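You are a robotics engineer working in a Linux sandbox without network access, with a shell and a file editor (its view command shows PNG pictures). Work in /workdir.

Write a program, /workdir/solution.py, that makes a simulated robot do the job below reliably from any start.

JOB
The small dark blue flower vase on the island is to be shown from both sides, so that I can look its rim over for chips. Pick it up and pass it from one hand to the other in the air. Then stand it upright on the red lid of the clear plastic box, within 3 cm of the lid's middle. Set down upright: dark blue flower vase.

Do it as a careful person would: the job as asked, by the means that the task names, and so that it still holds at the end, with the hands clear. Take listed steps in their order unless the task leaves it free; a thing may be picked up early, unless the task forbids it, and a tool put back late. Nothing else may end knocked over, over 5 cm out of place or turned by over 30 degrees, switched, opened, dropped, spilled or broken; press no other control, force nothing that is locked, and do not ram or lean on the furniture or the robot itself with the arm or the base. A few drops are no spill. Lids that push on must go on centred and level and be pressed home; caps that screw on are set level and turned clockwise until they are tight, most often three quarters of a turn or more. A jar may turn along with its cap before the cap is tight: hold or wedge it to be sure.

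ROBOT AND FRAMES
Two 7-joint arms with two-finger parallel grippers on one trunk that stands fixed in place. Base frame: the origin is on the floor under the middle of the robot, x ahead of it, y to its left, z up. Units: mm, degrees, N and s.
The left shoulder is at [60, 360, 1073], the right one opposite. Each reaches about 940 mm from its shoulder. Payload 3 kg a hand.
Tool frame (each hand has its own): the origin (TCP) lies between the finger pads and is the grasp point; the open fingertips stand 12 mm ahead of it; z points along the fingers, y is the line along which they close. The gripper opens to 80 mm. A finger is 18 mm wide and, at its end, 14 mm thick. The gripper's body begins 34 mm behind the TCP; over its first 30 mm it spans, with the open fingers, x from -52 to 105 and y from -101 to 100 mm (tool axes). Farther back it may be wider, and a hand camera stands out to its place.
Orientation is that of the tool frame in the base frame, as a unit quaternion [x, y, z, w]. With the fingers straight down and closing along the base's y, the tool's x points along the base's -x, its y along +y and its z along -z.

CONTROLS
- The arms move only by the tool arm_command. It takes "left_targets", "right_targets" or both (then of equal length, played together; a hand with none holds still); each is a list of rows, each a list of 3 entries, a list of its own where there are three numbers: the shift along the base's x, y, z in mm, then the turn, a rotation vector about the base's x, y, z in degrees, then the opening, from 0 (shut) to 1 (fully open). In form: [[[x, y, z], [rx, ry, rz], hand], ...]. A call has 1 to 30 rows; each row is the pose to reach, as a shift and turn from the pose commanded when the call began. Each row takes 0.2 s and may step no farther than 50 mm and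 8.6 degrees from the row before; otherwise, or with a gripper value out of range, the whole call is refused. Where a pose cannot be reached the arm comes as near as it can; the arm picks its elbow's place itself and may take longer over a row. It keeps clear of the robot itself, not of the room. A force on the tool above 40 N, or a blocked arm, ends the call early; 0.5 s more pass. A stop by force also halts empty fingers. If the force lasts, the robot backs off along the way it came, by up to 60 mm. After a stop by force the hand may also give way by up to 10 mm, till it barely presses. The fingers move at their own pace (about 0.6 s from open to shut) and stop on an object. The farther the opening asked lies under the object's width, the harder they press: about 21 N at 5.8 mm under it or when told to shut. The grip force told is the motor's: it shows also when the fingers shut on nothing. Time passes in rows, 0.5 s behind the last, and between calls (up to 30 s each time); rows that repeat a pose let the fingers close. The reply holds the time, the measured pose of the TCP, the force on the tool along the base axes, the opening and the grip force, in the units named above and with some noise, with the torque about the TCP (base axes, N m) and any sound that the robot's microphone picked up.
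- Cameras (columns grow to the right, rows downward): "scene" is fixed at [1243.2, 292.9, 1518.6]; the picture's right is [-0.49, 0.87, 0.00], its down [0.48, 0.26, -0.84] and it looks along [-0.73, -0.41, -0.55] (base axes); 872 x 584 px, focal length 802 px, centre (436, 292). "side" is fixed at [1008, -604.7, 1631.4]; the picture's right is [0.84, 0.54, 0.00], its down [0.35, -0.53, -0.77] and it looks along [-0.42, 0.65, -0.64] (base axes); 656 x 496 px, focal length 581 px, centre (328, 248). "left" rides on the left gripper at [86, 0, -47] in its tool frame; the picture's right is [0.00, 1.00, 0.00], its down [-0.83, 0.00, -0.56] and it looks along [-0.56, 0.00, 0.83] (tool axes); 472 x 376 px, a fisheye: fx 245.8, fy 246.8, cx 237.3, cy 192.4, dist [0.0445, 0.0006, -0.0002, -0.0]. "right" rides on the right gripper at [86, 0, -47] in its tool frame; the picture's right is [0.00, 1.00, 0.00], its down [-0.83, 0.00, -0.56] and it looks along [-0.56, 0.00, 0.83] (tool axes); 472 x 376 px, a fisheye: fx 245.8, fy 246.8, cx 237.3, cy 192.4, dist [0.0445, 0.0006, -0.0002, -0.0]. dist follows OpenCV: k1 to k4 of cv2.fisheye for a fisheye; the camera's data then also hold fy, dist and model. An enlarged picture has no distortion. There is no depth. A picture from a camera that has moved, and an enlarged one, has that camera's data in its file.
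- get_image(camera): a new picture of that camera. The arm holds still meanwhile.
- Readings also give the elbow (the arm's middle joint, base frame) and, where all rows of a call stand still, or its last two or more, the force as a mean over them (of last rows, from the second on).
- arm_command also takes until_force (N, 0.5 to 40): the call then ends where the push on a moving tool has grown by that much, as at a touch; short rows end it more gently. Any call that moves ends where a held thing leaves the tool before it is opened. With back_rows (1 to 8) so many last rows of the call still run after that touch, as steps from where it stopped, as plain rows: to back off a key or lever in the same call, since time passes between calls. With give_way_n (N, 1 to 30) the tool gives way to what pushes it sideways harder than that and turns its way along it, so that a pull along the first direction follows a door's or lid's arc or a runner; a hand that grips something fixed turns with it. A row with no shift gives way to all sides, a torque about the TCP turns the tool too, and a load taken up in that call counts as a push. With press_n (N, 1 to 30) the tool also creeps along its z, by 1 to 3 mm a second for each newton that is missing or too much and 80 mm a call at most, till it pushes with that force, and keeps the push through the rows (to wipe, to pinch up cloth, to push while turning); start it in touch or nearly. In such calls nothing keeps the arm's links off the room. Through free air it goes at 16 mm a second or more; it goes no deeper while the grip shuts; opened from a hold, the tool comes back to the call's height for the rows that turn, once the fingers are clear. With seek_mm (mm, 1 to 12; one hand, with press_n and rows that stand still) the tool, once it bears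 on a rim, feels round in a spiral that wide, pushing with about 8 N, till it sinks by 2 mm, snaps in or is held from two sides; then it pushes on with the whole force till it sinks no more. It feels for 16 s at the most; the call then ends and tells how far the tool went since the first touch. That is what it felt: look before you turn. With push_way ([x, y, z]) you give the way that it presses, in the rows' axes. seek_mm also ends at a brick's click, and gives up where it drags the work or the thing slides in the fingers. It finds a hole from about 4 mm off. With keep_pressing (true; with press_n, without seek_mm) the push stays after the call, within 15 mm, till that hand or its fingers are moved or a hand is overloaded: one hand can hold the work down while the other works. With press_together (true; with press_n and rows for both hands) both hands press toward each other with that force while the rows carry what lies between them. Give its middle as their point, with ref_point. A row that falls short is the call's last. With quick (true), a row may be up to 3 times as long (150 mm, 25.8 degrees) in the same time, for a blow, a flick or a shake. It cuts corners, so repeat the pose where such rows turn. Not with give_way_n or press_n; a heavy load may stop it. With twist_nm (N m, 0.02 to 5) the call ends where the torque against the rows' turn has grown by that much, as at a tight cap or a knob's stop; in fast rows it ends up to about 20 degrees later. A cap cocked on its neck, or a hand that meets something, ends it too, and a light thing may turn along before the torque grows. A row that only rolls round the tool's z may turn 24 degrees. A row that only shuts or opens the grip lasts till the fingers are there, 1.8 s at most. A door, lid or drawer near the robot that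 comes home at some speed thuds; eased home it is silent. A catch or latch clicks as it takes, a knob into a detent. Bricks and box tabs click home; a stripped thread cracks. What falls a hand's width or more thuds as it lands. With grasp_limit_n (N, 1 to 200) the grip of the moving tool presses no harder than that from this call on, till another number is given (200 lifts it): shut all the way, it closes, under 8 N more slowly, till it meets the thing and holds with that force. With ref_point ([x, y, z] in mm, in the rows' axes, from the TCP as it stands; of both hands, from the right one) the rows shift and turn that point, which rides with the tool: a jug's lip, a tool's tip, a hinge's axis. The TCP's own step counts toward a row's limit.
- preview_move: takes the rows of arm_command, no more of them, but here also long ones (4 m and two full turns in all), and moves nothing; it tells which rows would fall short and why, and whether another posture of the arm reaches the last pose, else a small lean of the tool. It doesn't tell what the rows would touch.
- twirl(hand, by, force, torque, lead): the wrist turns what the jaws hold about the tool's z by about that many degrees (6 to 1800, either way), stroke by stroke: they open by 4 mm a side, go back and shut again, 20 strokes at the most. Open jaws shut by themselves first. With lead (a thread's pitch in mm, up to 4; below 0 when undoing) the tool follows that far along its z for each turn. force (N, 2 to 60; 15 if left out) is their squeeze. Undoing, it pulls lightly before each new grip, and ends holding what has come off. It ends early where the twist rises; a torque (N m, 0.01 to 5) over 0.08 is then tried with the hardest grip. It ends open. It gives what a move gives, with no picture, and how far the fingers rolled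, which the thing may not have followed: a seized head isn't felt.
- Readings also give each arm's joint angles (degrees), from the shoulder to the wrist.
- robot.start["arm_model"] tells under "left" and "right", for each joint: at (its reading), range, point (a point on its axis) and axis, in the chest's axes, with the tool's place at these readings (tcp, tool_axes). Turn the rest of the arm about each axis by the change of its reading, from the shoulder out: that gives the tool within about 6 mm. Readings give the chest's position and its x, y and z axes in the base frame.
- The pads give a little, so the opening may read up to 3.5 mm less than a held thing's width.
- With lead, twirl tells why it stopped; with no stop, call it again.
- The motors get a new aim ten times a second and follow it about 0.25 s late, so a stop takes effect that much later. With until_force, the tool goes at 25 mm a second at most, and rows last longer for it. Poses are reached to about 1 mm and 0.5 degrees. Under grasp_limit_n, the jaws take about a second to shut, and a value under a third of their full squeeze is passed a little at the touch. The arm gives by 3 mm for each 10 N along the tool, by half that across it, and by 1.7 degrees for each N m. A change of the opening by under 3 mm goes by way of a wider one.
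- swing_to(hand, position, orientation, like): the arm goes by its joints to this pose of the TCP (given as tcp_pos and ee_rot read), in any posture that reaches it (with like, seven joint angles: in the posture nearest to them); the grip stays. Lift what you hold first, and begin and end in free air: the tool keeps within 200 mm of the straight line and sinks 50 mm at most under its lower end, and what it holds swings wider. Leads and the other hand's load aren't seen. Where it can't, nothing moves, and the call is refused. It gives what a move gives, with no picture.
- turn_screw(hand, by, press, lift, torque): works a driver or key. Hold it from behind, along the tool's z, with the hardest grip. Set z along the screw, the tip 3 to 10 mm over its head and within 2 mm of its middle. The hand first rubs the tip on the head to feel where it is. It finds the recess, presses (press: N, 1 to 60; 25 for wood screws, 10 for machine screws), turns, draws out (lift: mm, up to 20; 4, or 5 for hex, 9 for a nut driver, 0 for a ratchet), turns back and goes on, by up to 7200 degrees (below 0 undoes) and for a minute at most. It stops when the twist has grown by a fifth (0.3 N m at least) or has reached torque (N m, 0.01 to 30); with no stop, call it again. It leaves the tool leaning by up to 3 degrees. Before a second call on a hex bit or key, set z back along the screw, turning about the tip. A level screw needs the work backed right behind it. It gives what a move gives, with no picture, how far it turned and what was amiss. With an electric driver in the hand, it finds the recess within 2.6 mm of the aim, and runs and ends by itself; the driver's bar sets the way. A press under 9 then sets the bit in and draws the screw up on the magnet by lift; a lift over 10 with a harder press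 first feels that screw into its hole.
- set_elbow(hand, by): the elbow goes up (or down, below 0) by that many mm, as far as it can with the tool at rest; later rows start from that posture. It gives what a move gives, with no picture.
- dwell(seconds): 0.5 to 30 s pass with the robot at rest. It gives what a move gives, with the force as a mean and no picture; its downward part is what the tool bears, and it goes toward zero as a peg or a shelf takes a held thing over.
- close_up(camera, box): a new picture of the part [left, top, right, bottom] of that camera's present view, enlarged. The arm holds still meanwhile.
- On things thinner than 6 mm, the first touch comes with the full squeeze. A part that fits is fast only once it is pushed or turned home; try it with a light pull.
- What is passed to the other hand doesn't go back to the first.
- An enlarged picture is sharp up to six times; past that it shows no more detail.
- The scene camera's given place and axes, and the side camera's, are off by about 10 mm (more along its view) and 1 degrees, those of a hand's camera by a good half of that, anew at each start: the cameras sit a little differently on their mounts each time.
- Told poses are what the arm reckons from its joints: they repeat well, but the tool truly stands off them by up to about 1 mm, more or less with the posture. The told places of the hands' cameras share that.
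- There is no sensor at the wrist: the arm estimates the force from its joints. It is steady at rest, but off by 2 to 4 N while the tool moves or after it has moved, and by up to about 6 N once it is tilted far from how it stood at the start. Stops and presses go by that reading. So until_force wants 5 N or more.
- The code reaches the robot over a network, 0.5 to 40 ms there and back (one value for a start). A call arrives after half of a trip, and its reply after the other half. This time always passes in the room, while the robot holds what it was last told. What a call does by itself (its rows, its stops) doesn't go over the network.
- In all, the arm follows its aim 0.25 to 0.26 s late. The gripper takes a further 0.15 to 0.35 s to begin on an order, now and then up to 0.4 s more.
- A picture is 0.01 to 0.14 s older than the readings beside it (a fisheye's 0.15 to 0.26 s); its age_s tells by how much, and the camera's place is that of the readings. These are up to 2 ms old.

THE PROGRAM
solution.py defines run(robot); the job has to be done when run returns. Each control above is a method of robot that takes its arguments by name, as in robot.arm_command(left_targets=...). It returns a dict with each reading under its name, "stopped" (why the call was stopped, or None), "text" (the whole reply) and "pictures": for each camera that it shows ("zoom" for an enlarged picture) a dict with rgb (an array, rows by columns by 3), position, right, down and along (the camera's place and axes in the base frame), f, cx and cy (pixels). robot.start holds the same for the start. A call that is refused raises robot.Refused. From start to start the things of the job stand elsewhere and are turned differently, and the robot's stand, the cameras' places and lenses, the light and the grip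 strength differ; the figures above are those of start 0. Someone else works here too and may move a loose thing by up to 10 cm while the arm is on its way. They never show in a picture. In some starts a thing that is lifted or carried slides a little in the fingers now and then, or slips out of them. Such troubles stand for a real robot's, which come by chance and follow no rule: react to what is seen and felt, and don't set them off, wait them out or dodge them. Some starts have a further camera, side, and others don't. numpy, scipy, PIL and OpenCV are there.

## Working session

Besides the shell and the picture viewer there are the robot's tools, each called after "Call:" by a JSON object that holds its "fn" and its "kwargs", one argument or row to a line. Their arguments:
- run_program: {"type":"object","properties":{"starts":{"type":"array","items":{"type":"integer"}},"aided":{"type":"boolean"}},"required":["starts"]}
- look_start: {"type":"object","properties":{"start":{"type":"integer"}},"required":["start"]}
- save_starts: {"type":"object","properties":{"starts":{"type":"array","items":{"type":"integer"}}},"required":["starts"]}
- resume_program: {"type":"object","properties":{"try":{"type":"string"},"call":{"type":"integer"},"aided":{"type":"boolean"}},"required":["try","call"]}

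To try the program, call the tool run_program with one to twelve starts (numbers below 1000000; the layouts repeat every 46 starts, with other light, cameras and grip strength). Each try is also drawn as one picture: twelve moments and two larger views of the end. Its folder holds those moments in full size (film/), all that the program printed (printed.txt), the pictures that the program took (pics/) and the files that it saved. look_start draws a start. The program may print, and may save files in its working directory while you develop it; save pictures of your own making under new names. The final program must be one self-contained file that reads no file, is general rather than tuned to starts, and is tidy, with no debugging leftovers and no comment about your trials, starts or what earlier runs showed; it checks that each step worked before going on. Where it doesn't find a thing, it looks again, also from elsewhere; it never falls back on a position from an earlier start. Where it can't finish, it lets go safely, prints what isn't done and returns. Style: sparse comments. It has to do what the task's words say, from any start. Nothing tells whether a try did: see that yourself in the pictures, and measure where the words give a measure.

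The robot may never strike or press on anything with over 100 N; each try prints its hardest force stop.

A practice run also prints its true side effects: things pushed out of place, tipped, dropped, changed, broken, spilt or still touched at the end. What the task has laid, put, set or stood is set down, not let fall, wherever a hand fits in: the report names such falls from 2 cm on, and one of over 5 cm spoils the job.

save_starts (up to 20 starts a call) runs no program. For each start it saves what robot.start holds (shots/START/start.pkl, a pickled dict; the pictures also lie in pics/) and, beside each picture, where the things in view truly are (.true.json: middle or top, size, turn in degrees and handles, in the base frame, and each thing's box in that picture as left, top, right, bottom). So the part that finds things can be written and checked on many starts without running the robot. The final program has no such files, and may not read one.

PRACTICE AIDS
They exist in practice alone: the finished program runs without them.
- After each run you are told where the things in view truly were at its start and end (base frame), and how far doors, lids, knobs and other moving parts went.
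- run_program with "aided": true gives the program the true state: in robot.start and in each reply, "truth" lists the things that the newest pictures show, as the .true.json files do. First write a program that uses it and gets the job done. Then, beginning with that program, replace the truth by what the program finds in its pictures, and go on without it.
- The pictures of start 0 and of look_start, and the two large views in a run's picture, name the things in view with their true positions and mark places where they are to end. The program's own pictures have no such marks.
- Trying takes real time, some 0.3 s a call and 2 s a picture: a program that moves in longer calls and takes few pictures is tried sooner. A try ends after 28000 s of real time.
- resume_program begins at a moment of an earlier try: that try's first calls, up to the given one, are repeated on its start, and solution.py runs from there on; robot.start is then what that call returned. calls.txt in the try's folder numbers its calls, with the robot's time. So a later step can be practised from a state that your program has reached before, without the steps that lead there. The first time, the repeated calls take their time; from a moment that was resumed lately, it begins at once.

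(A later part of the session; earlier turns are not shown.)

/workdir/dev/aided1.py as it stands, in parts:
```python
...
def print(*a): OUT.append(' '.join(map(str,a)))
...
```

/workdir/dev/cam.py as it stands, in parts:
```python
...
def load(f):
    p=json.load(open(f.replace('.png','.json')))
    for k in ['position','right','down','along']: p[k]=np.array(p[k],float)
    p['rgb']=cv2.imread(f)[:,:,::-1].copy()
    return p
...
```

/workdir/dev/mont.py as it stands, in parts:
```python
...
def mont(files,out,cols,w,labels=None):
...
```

```bash
cd /workdir; cat dev/base.py; cat dev/aided1.py; cat dev/kin.py; cat dev/cal1.py; cat dev/mont.py
```

```text
import numpy as np, pickle
from scipy.spatial.transform import Rotation as Rot
def tool(az,t):
    a,t=np.radians([az,t])
    z=np.array([np.cos(a)*np.cos(t),np.sin(a)*np.cos(t),-np.sin(t)])
    y=np.array([np.sin(a),-np.cos(a),0])
    return np.stack([np.cross(y,z),y,z],1)
UP=np.array([0,0,1.])
OUT=[]

class B:
    def __init__(s,robot):
        s.r=robot; s.st=dict(robot.start); s.g={'left':1,'right':1}; s.log=[]
    def note(s,r): s.st.update(r); return r
    def pose(s,h): return np.array(s.st[h+'_tcp_pos']),Rot.from_quat(s.st[h+'_ee_rot']).as_matrix()
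    def thing(s,n): return [t for t in s.st['truth'] if n in t['name']][0]
    def rep(s,tag,r=None):
        try: v=s.thing('vase'); v=(v['centre'],v['tilt'])
        except IndexError: v=None
        print(tag,'t',s.st['t'],'vase',v,'stop',r and r['stopped'] and r['stopped'][:70],*[(s.st[h+'_tcp_pos'],s.st[h+'_grip_width'],s.st[h+'_contact_force'][2]) for h in ['left','right']])
        if r and 'sound' in r['text']: print([l for l in r['text'].split('\n') if 'sound' in l])
    def move(s,h,p,R=None,step=35,tag='',**kw):
        p0,R0=s.pose(h); R=R0 if R is None else R
        rv=Rot.from_matrix(R@R0.T).as_rotvec(degrees=True); d=p-p0
        n=int(np.clip(np.ceil(max(np.linalg.norm(d)/step,np.linalg.norm(rv)/8)),1,30))
        rows=[[list(d*k/n),list(rv*k/n),s.g[h]] for k in range(1,n+1)]
        r=s.note(s.r.arm_command(**{h+'_targets':rows},**kw))
        p1,R1=s.pose(h)
        s.rep(f'{tag} {h} err {np.linalg.norm(p1-p):.1f} {np.degrees(Rot.from_matrix(R@R1.T).magnitude()):.1f}',r)
        return r
    def grip(s,h,g,**kw):
        s.g[h]=g
        r=s.note(s.r.arm_command(**{h+'_targets':[[[0,0,0],[0,0,0],g]]*3},**kw)); s.rep('grip',r)
    def pic(s,c,tag):
        s.r.dwell(seconds=0.5); r=s.note(s.r.get_image(camera=c))
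        s.log.append((tag,c,r['pictures'][c],{k:v for k,v in s.st.items() if k not in('pictures','text')}))
import numpy as np, pickle
from scipy.spatial.transform import Rotation as Rot
def tool(az,t):
    a,t=np.radians([az,t])
    z=np.array([np.cos(a)*np.cos(t),np.sin(a)*np.cos(t),-np.sin(t)])
    y=np.array([np.sin(a),-np.cos(a),0])
    return np.stack([np.cross(y,z),y,z],1)
UP=np.array([0,0,1.])
OUT=[]
def print(*a): OUT.append(' '.join(map(str,a)))
class B:
    def __init__(s,robot):
        s.r=robot; s.st=dict(robot.start); s.g={'left':1,'right':1}; s.log=[]
    def note(s,r): s.st.update(r); return r
    def pose(s,h): return np.array(s.st[h+'_tcp_pos']),Rot.from_quat(s.st[h+'_ee_rot']).as_matrix()
    def thing(s,n): return [t for t in s.st['truth'] if n in t['name']][0]
    def rep(s,tag,r=None):
        try: v=s.thing('vase'); v=(v['centre'],v['tilt'])
        except IndexError: v=None
        print(tag,'t',s.st['t'],'vase',v,'stop',r and r['stopped'] and r['stopped'][:70],*[(s.st[h+'_tcp_pos'],s.st[h+'_grip_width'],s.st[h+'_contact_force'][2]) for h in ['left','right']])
        if r and 'sound' in r['text']: print([l for l in r['text'].split('\n') if 'sound' in l])
    def move(s,h,p,R=None,step=35,tag='',**kw):
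        p0,R0=s.pose(h); R=R0 if R is None else R
        rv=Rot.from_matrix(R@R0.T).as_rotvec(degrees=True); d=p-p0
        n=int(np.clip(np.ceil(max(np.linalg.norm(d)/step,np.linalg.norm(rv)/8)),1,30))
        rows=[[list(d*k/n),list(rv*k/n),s.g[h]] for k in range(1,n+1)]
        r=s.note(s.r.arm_command(**{h+'_targets':rows},**kw))
        p1,R1=s.pose(h)
        s.rep(f'{tag} {h} err {np.linalg.norm(p1-p):.1f} {np.degrees(Rot.from_matrix(R@R1.T).magnitude()):.1f}',r)
        return r
    def grip(s,h,g,**kw):
        s.g[h]=g
        r=s.note(s.r.arm_command(**{h+'_targets':[[[0,0,0],[0,0,0],g]]*3},**kw)); s.rep('grip',r)
    def pic(s,c,tag):
        r=s.note(s.r.get_image(camera=c))
        s.log.append((tag,c,r['pictures'][c],{k:v for k,v in s.st.items() if k not in('pictures','text')}))
def run(robot):
    b=B(robot)
    try: go(b,robot)
    finally: pickle.dump(b.log,open('log.pkl','wb')); open('out.txt','w').write('\n'.join(OUT))
def go(b,robot):
    v=np.array(b.thing('vase')['centre']); v[2]=914
    RL=tool(-55,8)
    g=v+100*UP
    b.move('left',g-RL[:,2]*130+130*UP,RL,tag='look'); b.pic('left','look')
    for i in range(5):
        b.move('left',g-RL[:,2]*80+10*UP,RL,tag='pre'); b.note(robot.dwell(seconds=1)); b.pic('left','pre')
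        v=np.array(b.thing('vase')['centre']); v[2]=914; g2=v+100*UP
        if np.linalg.norm(g2-g)<2: break
        g=g2
    b.move('left',g-RL[:,2]*45,RL,tag='pre2'); b.pic('left','pre2')
    b.move('left',g,RL,step=12,tag='in',until_force=10); b.pic('left','in')
    b.grip('left',0); b.pic('left','shut')
    b.move('left',g+30*UP,step=10,tag='lift'); b.pic('left','lift')
    h=np.array([min(v[0],800),v[1],914+80])
    RL=tool(-85,8); RR=tool(85,5)
    b.move('left',h+100*UP,RL,step=15,tag='ho'); b.pic('left','ho')
    gr=h+66*UP
    b.move('right',gr-RR[:,2]*150+130*UP,RR,tag='rlook'); b.pic('right','rlook')
    b.move('right',gr-RR[:,2]*80+10*UP,RR,tag='rpre'); b.pic('right','rpre')
    b.move('right',gr,RR,step=12,tag='rin',until_force=10); b.pic('right','rin'); b.pic('left','rin'); b.pic('scene','rin');b.pic('side','rin')
    b.grip('right',0); b.pic('right','rshut')
    if b.st['right_grip_width']<20: return
    b.grip('left',1)
    b.move('left',h+100*UP-RL[:,2]*100,RL,step=20,tag='lout'); b.pic('left','lout'); b.pic('right','lout')
    b.note(robot.dwell(seconds=5)); b.rep('dwell')
    l=np.array(b.thing('lid')['centre']); l[2]=981
    RR=tool(70,5)
    b.move('right',l+(66+20)*UP,RR,step=20,tag='over'); b.pic('right','over'); b.pic('left','over')
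    b.move('right',l+(66-8)*UP,RR,step=3,tag='down',until_force=5)
    b.grip('right',1)
    b.move('right',b.pose('right')[0]-RR[:,2]*90,RR,step=15,tag='out'); b.pic('right','out')
    b.move('right',b.pose('right')[0]-RR[:,2]*40+100*UP,RR,tag='up'); b.pic('right','up')
import pickle,numpy as np
from scipy.spatial.transform import Rotation as Rot
def rod(a,t):
    K=np.array([[0,-a[2],a[1]],[a[2],0,-a[0]],[-a[1],a[0],0]])
    return np.eye(3)+np.sin(t)*K+(1-np.cos(t))*K@K
class Arm:
    def __init__(s,start,hand):
        m=start['arm_model'][hand]
        C=np.array(start['chest axes']).T; o=np.array(start['chest position'])
        s.at=np.array(m['at']); s.rng=np.array(m['range'])
        s.pt=np.array(m['point'])@C.T+o; s.ax=np.array(m['axis'])@C.T
        s.ax/=np.linalg.norm(s.ax,axis=1)[:,None]
        s.tcp=C@m['tcp']+o; s.R=C@np.array(m['tool_axes']).T
    def fk(s,q):
        R=np.eye(3); t=np.zeros(3); P=[];A=[]
        for i in range(7):
            P.append(R@s.pt[i]+t); A.append(R@s.ax[i])
            Q=rod(s.ax[i],np.radians(q[i]-s.at[i]))
            t=t+R@(s.pt[i]-Q@s.pt[i]); R=R@Q
        return R@s.tcp+t,R@s.R,np.array(P),np.array(A)
    def ik(s,p,R,q,n=60,pull=None):
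        q=np.array(q,float)
        for i in range(n):
            p0,R0,P,A=s.fk(q)
            e=np.r_[(p-p0)/300,Rot.from_matrix(R@R0.T).as_rotvec()]
            J=np.vstack([np.cross(A,p0-P).T/300,A.T])
            Ji=J.T@np.linalg.inv(J@J.T+1e-3*np.eye(6))
            d=Ji@e
            if i<n-12:
                u=(q-s.rng.mean(1))/(np.ptp(s.rng,axis=1)/2)
                d+=(np.eye(7)-Ji@J)@(-0.3*u**5)
            d*=min(1,0.3/np.abs(d).max())
            q=np.clip(q+np.degrees(d),s.rng[:,0]+2,s.rng[:,1]-2)
        return q,np.linalg.norm(e)*300
def tool(az,t,up):
    a,t=np.radians([az,t])
    z=np.array([np.cos(a)*np.cos(t),np.sin(a)*np.cos(t),-np.sin(t)])
    y=np.array([-np.sin(a),np.cos(a),0])*(-1 if up else 1)
    return np.stack([np.cross(y,z),y,z],1)
if __name__=='__main__':
    st=pickle.load(open('shots/0/start.pkl','rb'))
    L,Rr=Arm(st,'left'),Arm(st,'right')
    rs=np.random.RandomState(0)
    def best(arm,p,R):
        out=[]
        for k in range(10):
            q0=arm.at+rs.randn(7)*[20,15,20,15,70,30,70]*(k>0); q0=np.clip(q0,arm.rng[:,0],arm.rng[:,1])
            q,e=arm.ik(np.array(p,float),R,q0)
            if e<1:
                P=arm.fk(q)[2]
                if P[3][2]>1100: out.append((np.minimum(q-arm.rng[:,0],arm.rng[:,1]-q).min(),q,P))
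        if not out: return 'none'
        m,q,P=max(out,key=lambda x:x[0])
        return f'm{m:.0f} {np.round(q).astype(int)} elbow {P[3].round()} wrist {P[4].round()}'
    for p in [(717,50),(810,300),(921,150)]:
        for az in [0,-20,-40,-60,-80]:
            print('pick',p,az,best(L,[*p,1014],tool(az,32,False)))
    for x in [680,750,820]:
      for y in [0,100]:
        print('hoL',x,y,best(L,[x,y,1090],tool(-82,32,False)))
        print('hoR',x,y,best(Rr,[x,y,1055],tool(82,5,True)))
    for p in [(677,-200),(770,-272),(770,53),(881,-100)]:
        for az in [0,20,40,60,80]:
            print('place',p,az,best(Rr,[*p,1050],tool(az,5,True)))
import sys,pickle,glob,time; sys.path.insert(0,'dev')
from vis import *
from mont import mont
M=pickle.load(open('dev/M0.pkl','rb')); M1={}
out=[]
for f in sorted(glob.glob('runs/009_*/log.pkl')):
    log=pickle.load(open(f,'rb'))
    for h in ['left','right']:
        L=[(pic,np.array(st[h+'_tcp_pos']),Rot.from_quat(st[h+'_ee_rot']).as_matrix(),st[h+'_grip_width']) for tag,c,pic,st in log if c==h and tag in('start','shift')]
        t0=time.time()
        turn,z,n,res=parallax([l[0] for l in L],900.)
        m,sc,q=padfit(L,turn); M1[f,h]=m
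        z+=(View(L[0][0],m).pos-L[0][0]['position'])[2]
        e=m-M.get((f,h),m*np.nan)
        print(f[9:16],h,'z %.1f n %d res %.2f'%(z,n,res),m[:3].round(1),np.degrees(m[3:]).round(2),'sc %.2f q %.2f'%(sc,q),'diff',e[:3].round(1),np.degrees(e[3:]).round(2),'%.1fs'%(time.time()-t0))
        grid=plan(z,450,1150,-500,600,2.)
        A,B=[grain(View(l[0],m),grid) for l in L]
        bl=lambda x:cv2.GaussianBlur(x,(0,0),5)
        ncc=bl(A*B)/np.sqrt(bl(A*A)*bl(B*B)+1e-9)
        out.append(cv2.cvtColor((np.clip(ncc,0,1)*255).astype(np.uint8),cv2.COLOR_GRAY2BGR))
pickle.dump(M1,open('dev/M1.pkl','wb'))
mont(out,'dev/m1.png',6,320)
import sys,cv2,numpy as np
def mont(files,out,cols,w,labels=None):
    ims=[]
    for i,f in enumerate(files):
        im=cv2.imread(f) if isinstance(f,str) else f
        h=int(im.shape[0]*w/im.shape[1])
        im=cv2.resize(im,(w,h),interpolation=cv2.INTER_AREA if w<im.shape[1] else cv2.INTER_CUBIC)
        if labels: cv2.putText(im,str(labels[i]),(4,16),0,0.5,(0,255,0),1)
        ims.append(im)
    H=max(i.shape[0] for i in ims)
    rows=(len(ims)+cols-1)//cols
    o=np.zeros((rows*H,cols*w,3),np.uint8)
    for i,im in enumerate(ims):
        r,c=divmod(i,cols); o[r*H:r*H+im.shape[0],c*w:(c+1)*w]=im
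    cv2.imwrite(out,o)
if __name__=='__main__':
    out=sys.argv[1]; cols=int(sys.argv[2]); w=int(sys.argv[3]); fs=sys.argv[4:]
    mont(fs,out,cols,w,[f.replace('/pics','').replace('.png','')[-28:] for f in fs])
```

```bash
cd /workdir; cat > dev/showlog.py <<'E'
import sys,pickle; sys.path.insert(0,'dev')
from mont import mont
import cv2
log=pickle.load(open(sys.argv[1],'rb'))
ims=[cv2.cvtColor(p['rgb'],cv2.COLOR_RGB2BGR) for t,c,p,s in log]
mont(ims,sys.argv[2],int(sys.argv[3]) if len(sys.argv)>3 else 4,400,[t+' '+c for t,c,p,s in log])
E
python3 dev/showlog.py runs/006_start9/log.pkl dev/m1.png 5; python3 dev/showlog.py runs/009_start4/log.pkl dev/m2.png 4; ls runs; cat solution.py | tail -40
```

```text
003_start14
004_start0
005_start0
006_start1
006_start10
006_start17
006_start19
006_start20
006_start21
006_start27
006_start3
006_start4
006_start5
006_start7
006_start9
007_start9
008_start14
008_start22
008_start9
009_start11
009_start12
009_start17
009_start18
009_start2
009_start24
009_start26
009_start28
009_start29
009_start4
009_start6
009_start8
        try: v=s.thing('vase'); v=(v['centre'],v['tilt'])
        except IndexError: v=None
        print(tag,'t',s.st['t'],'vase',v,'stop',r and r['stopped'] and r['stopped'][:70],*[(s.st[h+'_tcp_pos'],s.st[h+'_grip_width'],s.st[h+'_contact_force'][2]) for h in ['left','right']])
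        if r and 'sound' in r['text']: print([l for l in r['text'].split('\n') if 'sound' in l])
    def move(s,h,p,R=None,step=35,tag='',**kw):
        p0,R0=s.pose(h); R=R0 if R is None else R
        rv=Rot.from_matrix(R@R0.T).as_rotvec(degrees=True); d=p-p0
        n=int(np.clip(np.ceil(max(np.linalg.norm(d)/step,np.linalg.norm(rv)/8)),1,30))
        rows=[[list(d*k/n),list(rv*k/n),s.g[h]] for k in range(1,n+1)]
        r=s.note(s.r.arm_command(**{h+'_targets':rows},**kw))
        p1,R1=s.pose(h)
        s.rep(f'{tag} {h} err {np.linalg.norm(p1-p):.1f} {np.degrees(Rot.from_matrix(R@R1.T).magnitude()):.1f}',r)
        return r
    def grip(s,h,g,**kw):
        s.g[h]=g
        r=s.note(s.r.arm_command(**{h+'_targets':[[[0,0,0],[0,0,0],g]]*3},**kw)); s.rep('grip',r)
    def pic(s,c,tag):
        s.r.dwell(seconds=0.5); r=s.note(s.r.get_image(camera=c))
        s.log.append((tag,c,r['pictures'][c],{k:v for k,v in s.st.items() if k not in('pictures','text')}))

def run(robot):
    b=B(robot)
    for h in ['left','right']:
        b.log.append(('start',h,robot.start['pictures'][h],{k:v for k,v in b.st.items() if k not in('pictures','text')}))
    for h,sg in [('left',1),('right',-1)]:
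        b.move(h,b.pose(h)[0]+[0,80*sg,0]); b.pic(h,'shift')
    for h,sg in [('left',1),('right',-1)]:
        v=np.array(b.thing('vase')['centre']); v[2]=914
        R=tool(-55*sg,8); g=v+100*UP
        if h=='right' and np.hypot(v[0]-60,v[1]+360)>900: break
        b.move(h,g-R[:,2]*130+130*UP,R); b.pic(h,'look')
        b.move(h,g-R[:,2]*100+30*UP,R); b.note(robot.dwell(seconds=2)); b.pic(h,'pre')
        v=np.array(b.thing('vase')['centre']); v[2]=914; g=v+100*UP
        b.move(h,g-R[:,2]*60,R); b.pic(h,'pre2')
        b.move(h,g-R[:,2]*20,R,step=15); b.pic(h,'in')
        b.move(h,g-R[:,2]*80,R)
        R2=tool(-70*sg,45)
        b.move(h,g-R2[:,2]*70+20*UP,R2); b.pic(h,'top')
        b.move(h,g-R2[:,2]*200+[-100,150*sg,60],R2)
    pickle.dump(b.log,open('log.pkl','wb'))
```

View /workdir/dev/m1.png

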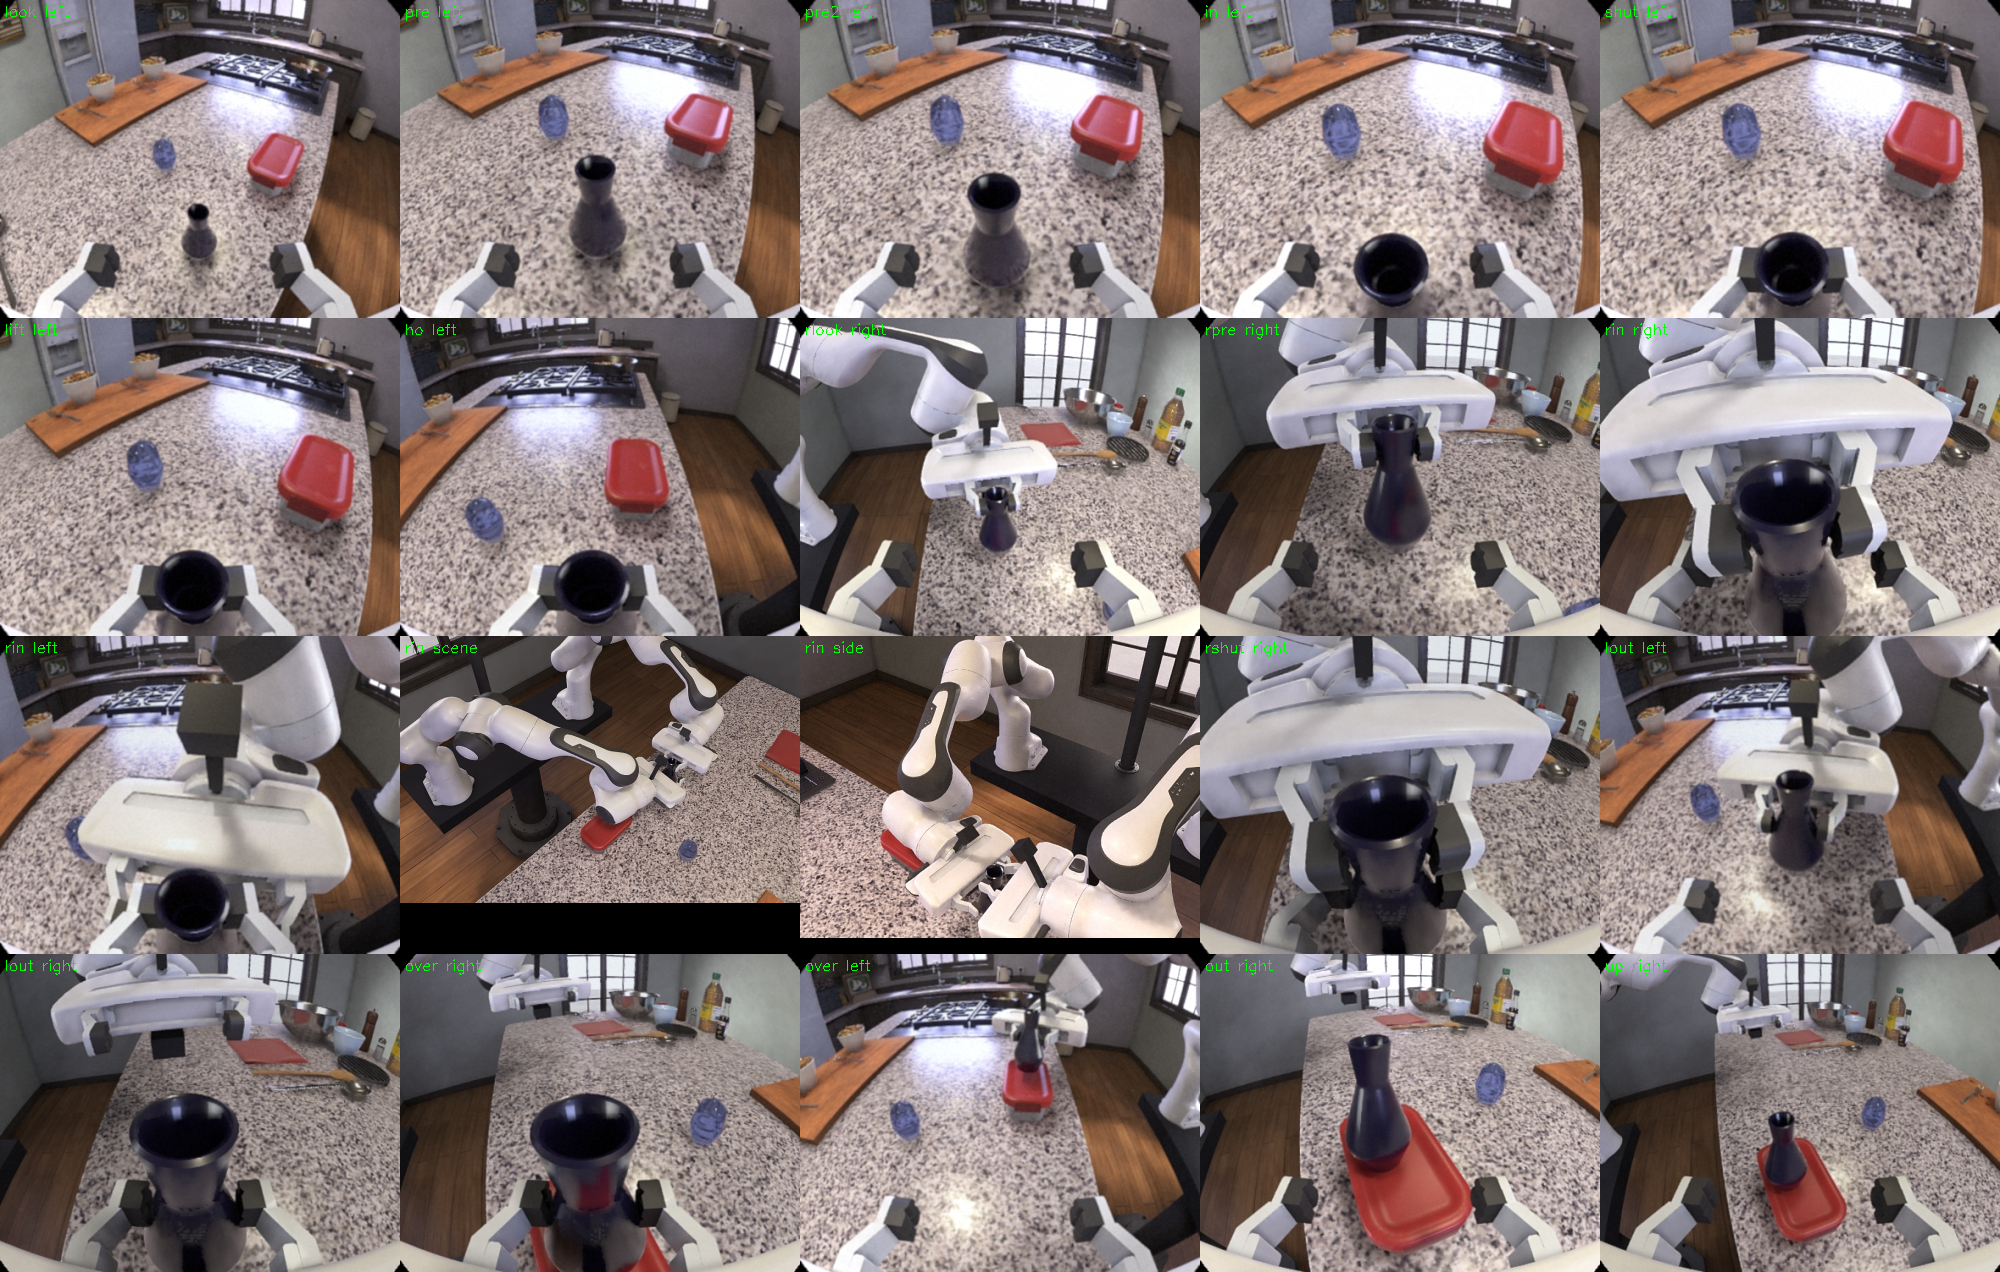

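View /workdir/dev/m2.png

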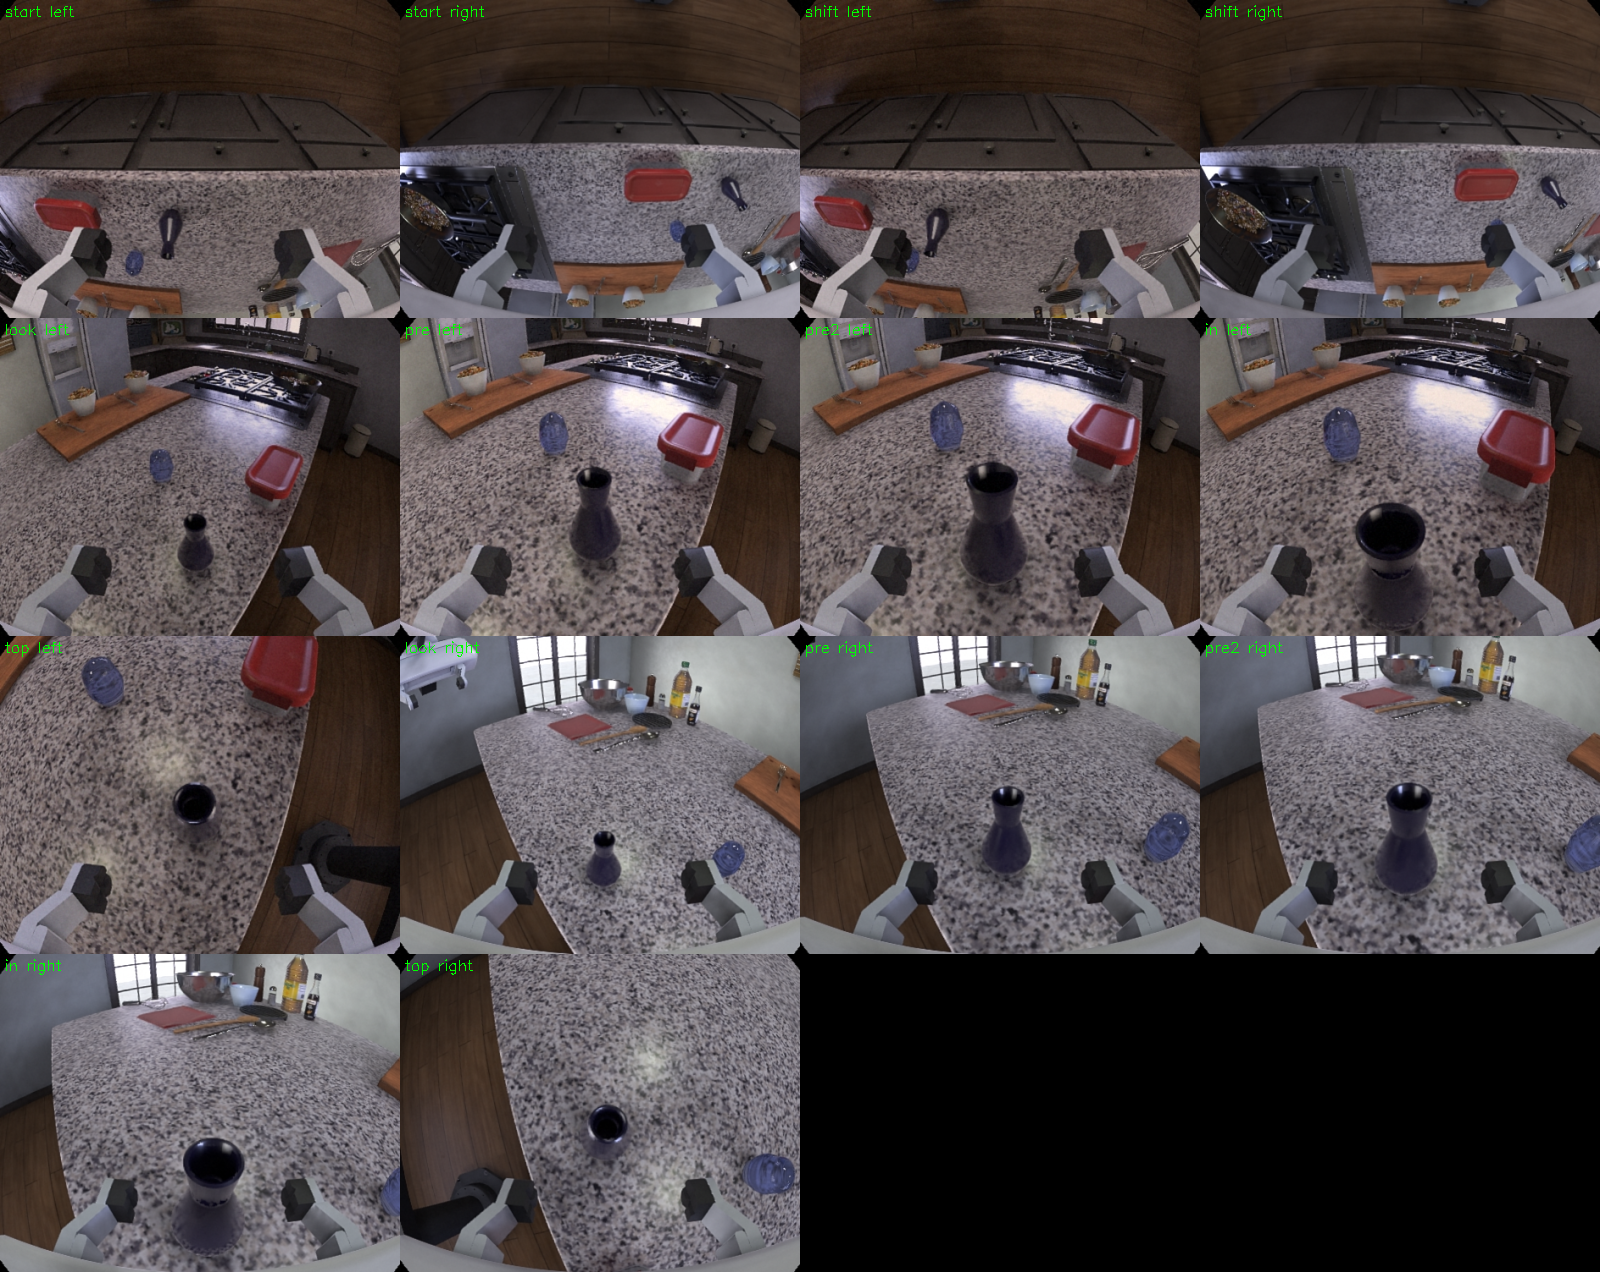

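```bash
cd /workdir; cat dev/cal0.py; python3 - <<'E'
import pickle,glob,json
M=pickle.load(open('dev/M0.pkl','rb')); print(list(M))
log=pickle.load(open('runs/009_start4/log.pkl','rb'))
print(log[2][3]['truth'])
print({k:(v if k!='rgb' else v.shape) for k,v in log[2][2].items()})
st=pickle.load(open('shots/0/start.pkl','rb')); print(st.keys()); print(st['arm_model']['left'])
E
```

```text
import sys,pickle,glob; sys.path.insert(0,'dev')
from vis import *
import vis
from mont import mont
from scipy.optimize import least_squares
def truth(st,n): 
    t=[t for t in st['truth'] if n in t['name']]
    return t[0] if t else None
prof=[(0,22),(30,30),(85,12.5),(115,15)]
def mountfit(views,prof):
    parts=vase_parts(prof); m=np.zeros(6)
    for reach in [16,16,12,8,6,4,3,2,2]:
        A,b=[],[]
        for pic,base in views:
            v=View(pic,m); X,N=outline(v.pos,[p+base for p in parts])
            s,g,ok,px=edges(v,v.rgb[...,0],X,N,reach)
            w=np.minimum(g/0.3,1)/np.sqrt(1+(s/(reach/3))**2)/max(px,.5)
            A.append(-np.hstack([N@v.R,np.cross(X-v.pos,N)@v.R])*w[:,None]); b.append(s*w)
        pr=np.array([1/8]*3+[1/0.01]*3)*3
        m+=np.linalg.lstsq(np.vstack(A+[np.diag(pr)]),np.concatenate(b+[-pr*m]),rcond=None)[0]
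    return m
if __name__=='__main__':
  out=[];M={}
  for f in sorted(glob.glob('runs/009_*/log.pkl')):
    log=pickle.load(open(f,'rb'))
    for h in ['left','right']:
        vs=[]
        for tag,c,pic,st in log:
            t=truth(st,'vase')
            if c==h and t and tag in('look','pre','pre2','in','top'): vs.append((pic,np.array([*t['centre'][:2],914])))
        if len(vs)<4: continue
        m=mountfit(vs,prof); M[f,h]=m
        print(f,h,m[:3].round(1),np.degrees(m[3:]).round(2))
        if len(out)<15:
          for pic,base in vs:
            v=View(pic,m); X,N=outline(v.pos,[p+base for p in vase_parts(prof)])
            u=v.project(X); K=3
            im=cv2.resize(pic['rgb'][:,:,::-1],None,fx=K,fy=K,interpolation=cv2.INTER_CUBIC)
            im=(255*(im/255.)**0.7).astype(np.uint8)
            for q in (u+.5)*K-.5: cv2.circle(im,(int(round(q[0])),int(round(q[1]))),1,(0,255,0),-1)
            c=(u.mean(0)*K).astype(int); im=cv2.copyMakeBorder(im,300,300,300,300,0)
            out.append(im[c[1]+50:c[1]+550,c[0]+120:c[0]+480])
  mont(out[:15],'dev/m1.png',5,360)
  pickle.dump(M,open('dev/M0.pkl','wb'))
[('runs/009_start11/log.pkl', 'left'), ('runs/009_start11/log.pkl', 'right'), ('runs/009_start12/log.pkl', 'left'), ('runs/009_start17/log.pkl', 'left'), ('runs/009_start17/log.pkl', 'right'), ('runs/009_start18/log.pkl', 'left'), ('runs/009_start18/log.pkl', 'right'), ('runs/009_start2/log.pkl', 'left'), ('runs/009_start24/log.pkl', 'left'), ('runs/009_start24/log.pkl', 'right'), ('runs/009_start26/log.pkl', 'left'), ('runs/009_start26/log.pkl', 'right'), ('runs/009_start28/log.pkl', 'left'), ('runs/009_start28/log.pkl', 'right'), ('runs/009_start29/log.pkl', 'left'), ('runs/009_start29/log.pkl', 'right'), ('runs/009_start4/log.pkl', 'left'), ('runs/009_start4/log.pkl',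 'right'), ('runs/009_start6/log.pkl', 'left'), ('runs/009_start8/log.pkl', 'left')]
[{'name': 'dark blue bud vase', 'centre': [813.0, 100.0, 972.0], 'size': [60.0, 58.0, 115.0], 'yaw': -90.0, 'tilt': 0, 'foot_top_z': [914.0, 1029.0]}, {'name': 'lid', 'centre': [773.0, -150.0, 973.0], 'size': [170.0, 98.0, 17.0], 'yaw': -90.0, 'tilt': 0, 'foot_top_z': [965.0, 982.0]}]
{'position': array([ 421. ,  241.6, 1257.3]), 'right': array([ 7.0e-04,  1.0e+00, -1.6e-03]), 'down': array([8.275e-01, 3.000e-04, 5.614e-01]), 'along': array([ 0.5614, -0.0017, -0.8275]), 'f': 245.8, 'cx': 237.3, 'cy': 192.4, 'fy': 246.8, 'dist': array([ 0.0445,  0.0006, -0.0002, -0.    ]), 'model': 'fisheye', 'age_s': 0.185, 'rgb': (376, 472, 3)}
dict_keys(['stopped', 'text', 't', 'left_tcp_pos', 'left_ee_rot', 'left_contact_force', 'left_wrist_torque', 'left_grip_width', 'left_grasp_force', 'left_joint angles', 'left_elbow', 'right_tcp_pos', 'right_ee_rot', 'right_contact_force', 'right_wrist_torque', 'right_grip_width', 'right_grasp_force', 'right_joint angles', 'right_elbow', 'chest position', 'chest axes', 'pictures', 'arm_model'])
{'at': [15.45, -18.99, 9.17, 107.55, 3.0, 91.19, 24.15], 'range': [[-164.0, 164.0], [-99.0, 99.0], [-164.0, 164.0], [6.0, 174.0], [-164.0, 164.0], [-33.0, 179.0], [-209.0, 119.0]], 'point': [[60.0, 360.0, 0.0], [60.0, 360.0, 0.0], [-39.1, 387.4, 298.8], [31.6, 354.2, 325.3], [378.5, 193.7, 415.8], [378.5, 193.7, 415.8], [458.7, 157.6, 308.8]], 'axis': [[0.0, 0.0, -1.0], [0.2664, 0.9639, 0.0], [0.3137, -0.0867, -0.9455], [0.4082, 0.9114, 0.0518], [-0.912, 0.4096, -0.0212], [0.4098, 0.9122, -0.0005], [-0.0001, 0.0006, 1.0]], 'slides': [False, False, False, False, False, False, False], 'tcp': [458.8, 157.5, 208.8], 'tool_axes': [[-1.0, 0.0007, -0.0001], [0.0007, 1.0, -0.0006],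 [0.0001, -0.0006, -1.0]]}
```

```bash
cd /workdir; python3 - <<'E'
import pickle,cv2,sys
sys.path.insert(0,'dev')
from mont import mont
log=pickle.load(open('runs/006_start9/log.pkl','rb'))
d={(t,c):cv2.cvtColor(p['rgb'],cv2.COLOR_RGB2BGR) for t,c,p,s in log}
mont([d['ho','left'][110:260,300:460],d['out','right'][160:370,120:340],d['lift','left'][120:270,310:470]],'dev/m1.png',3,600)
E
```

```text
(no output)
```

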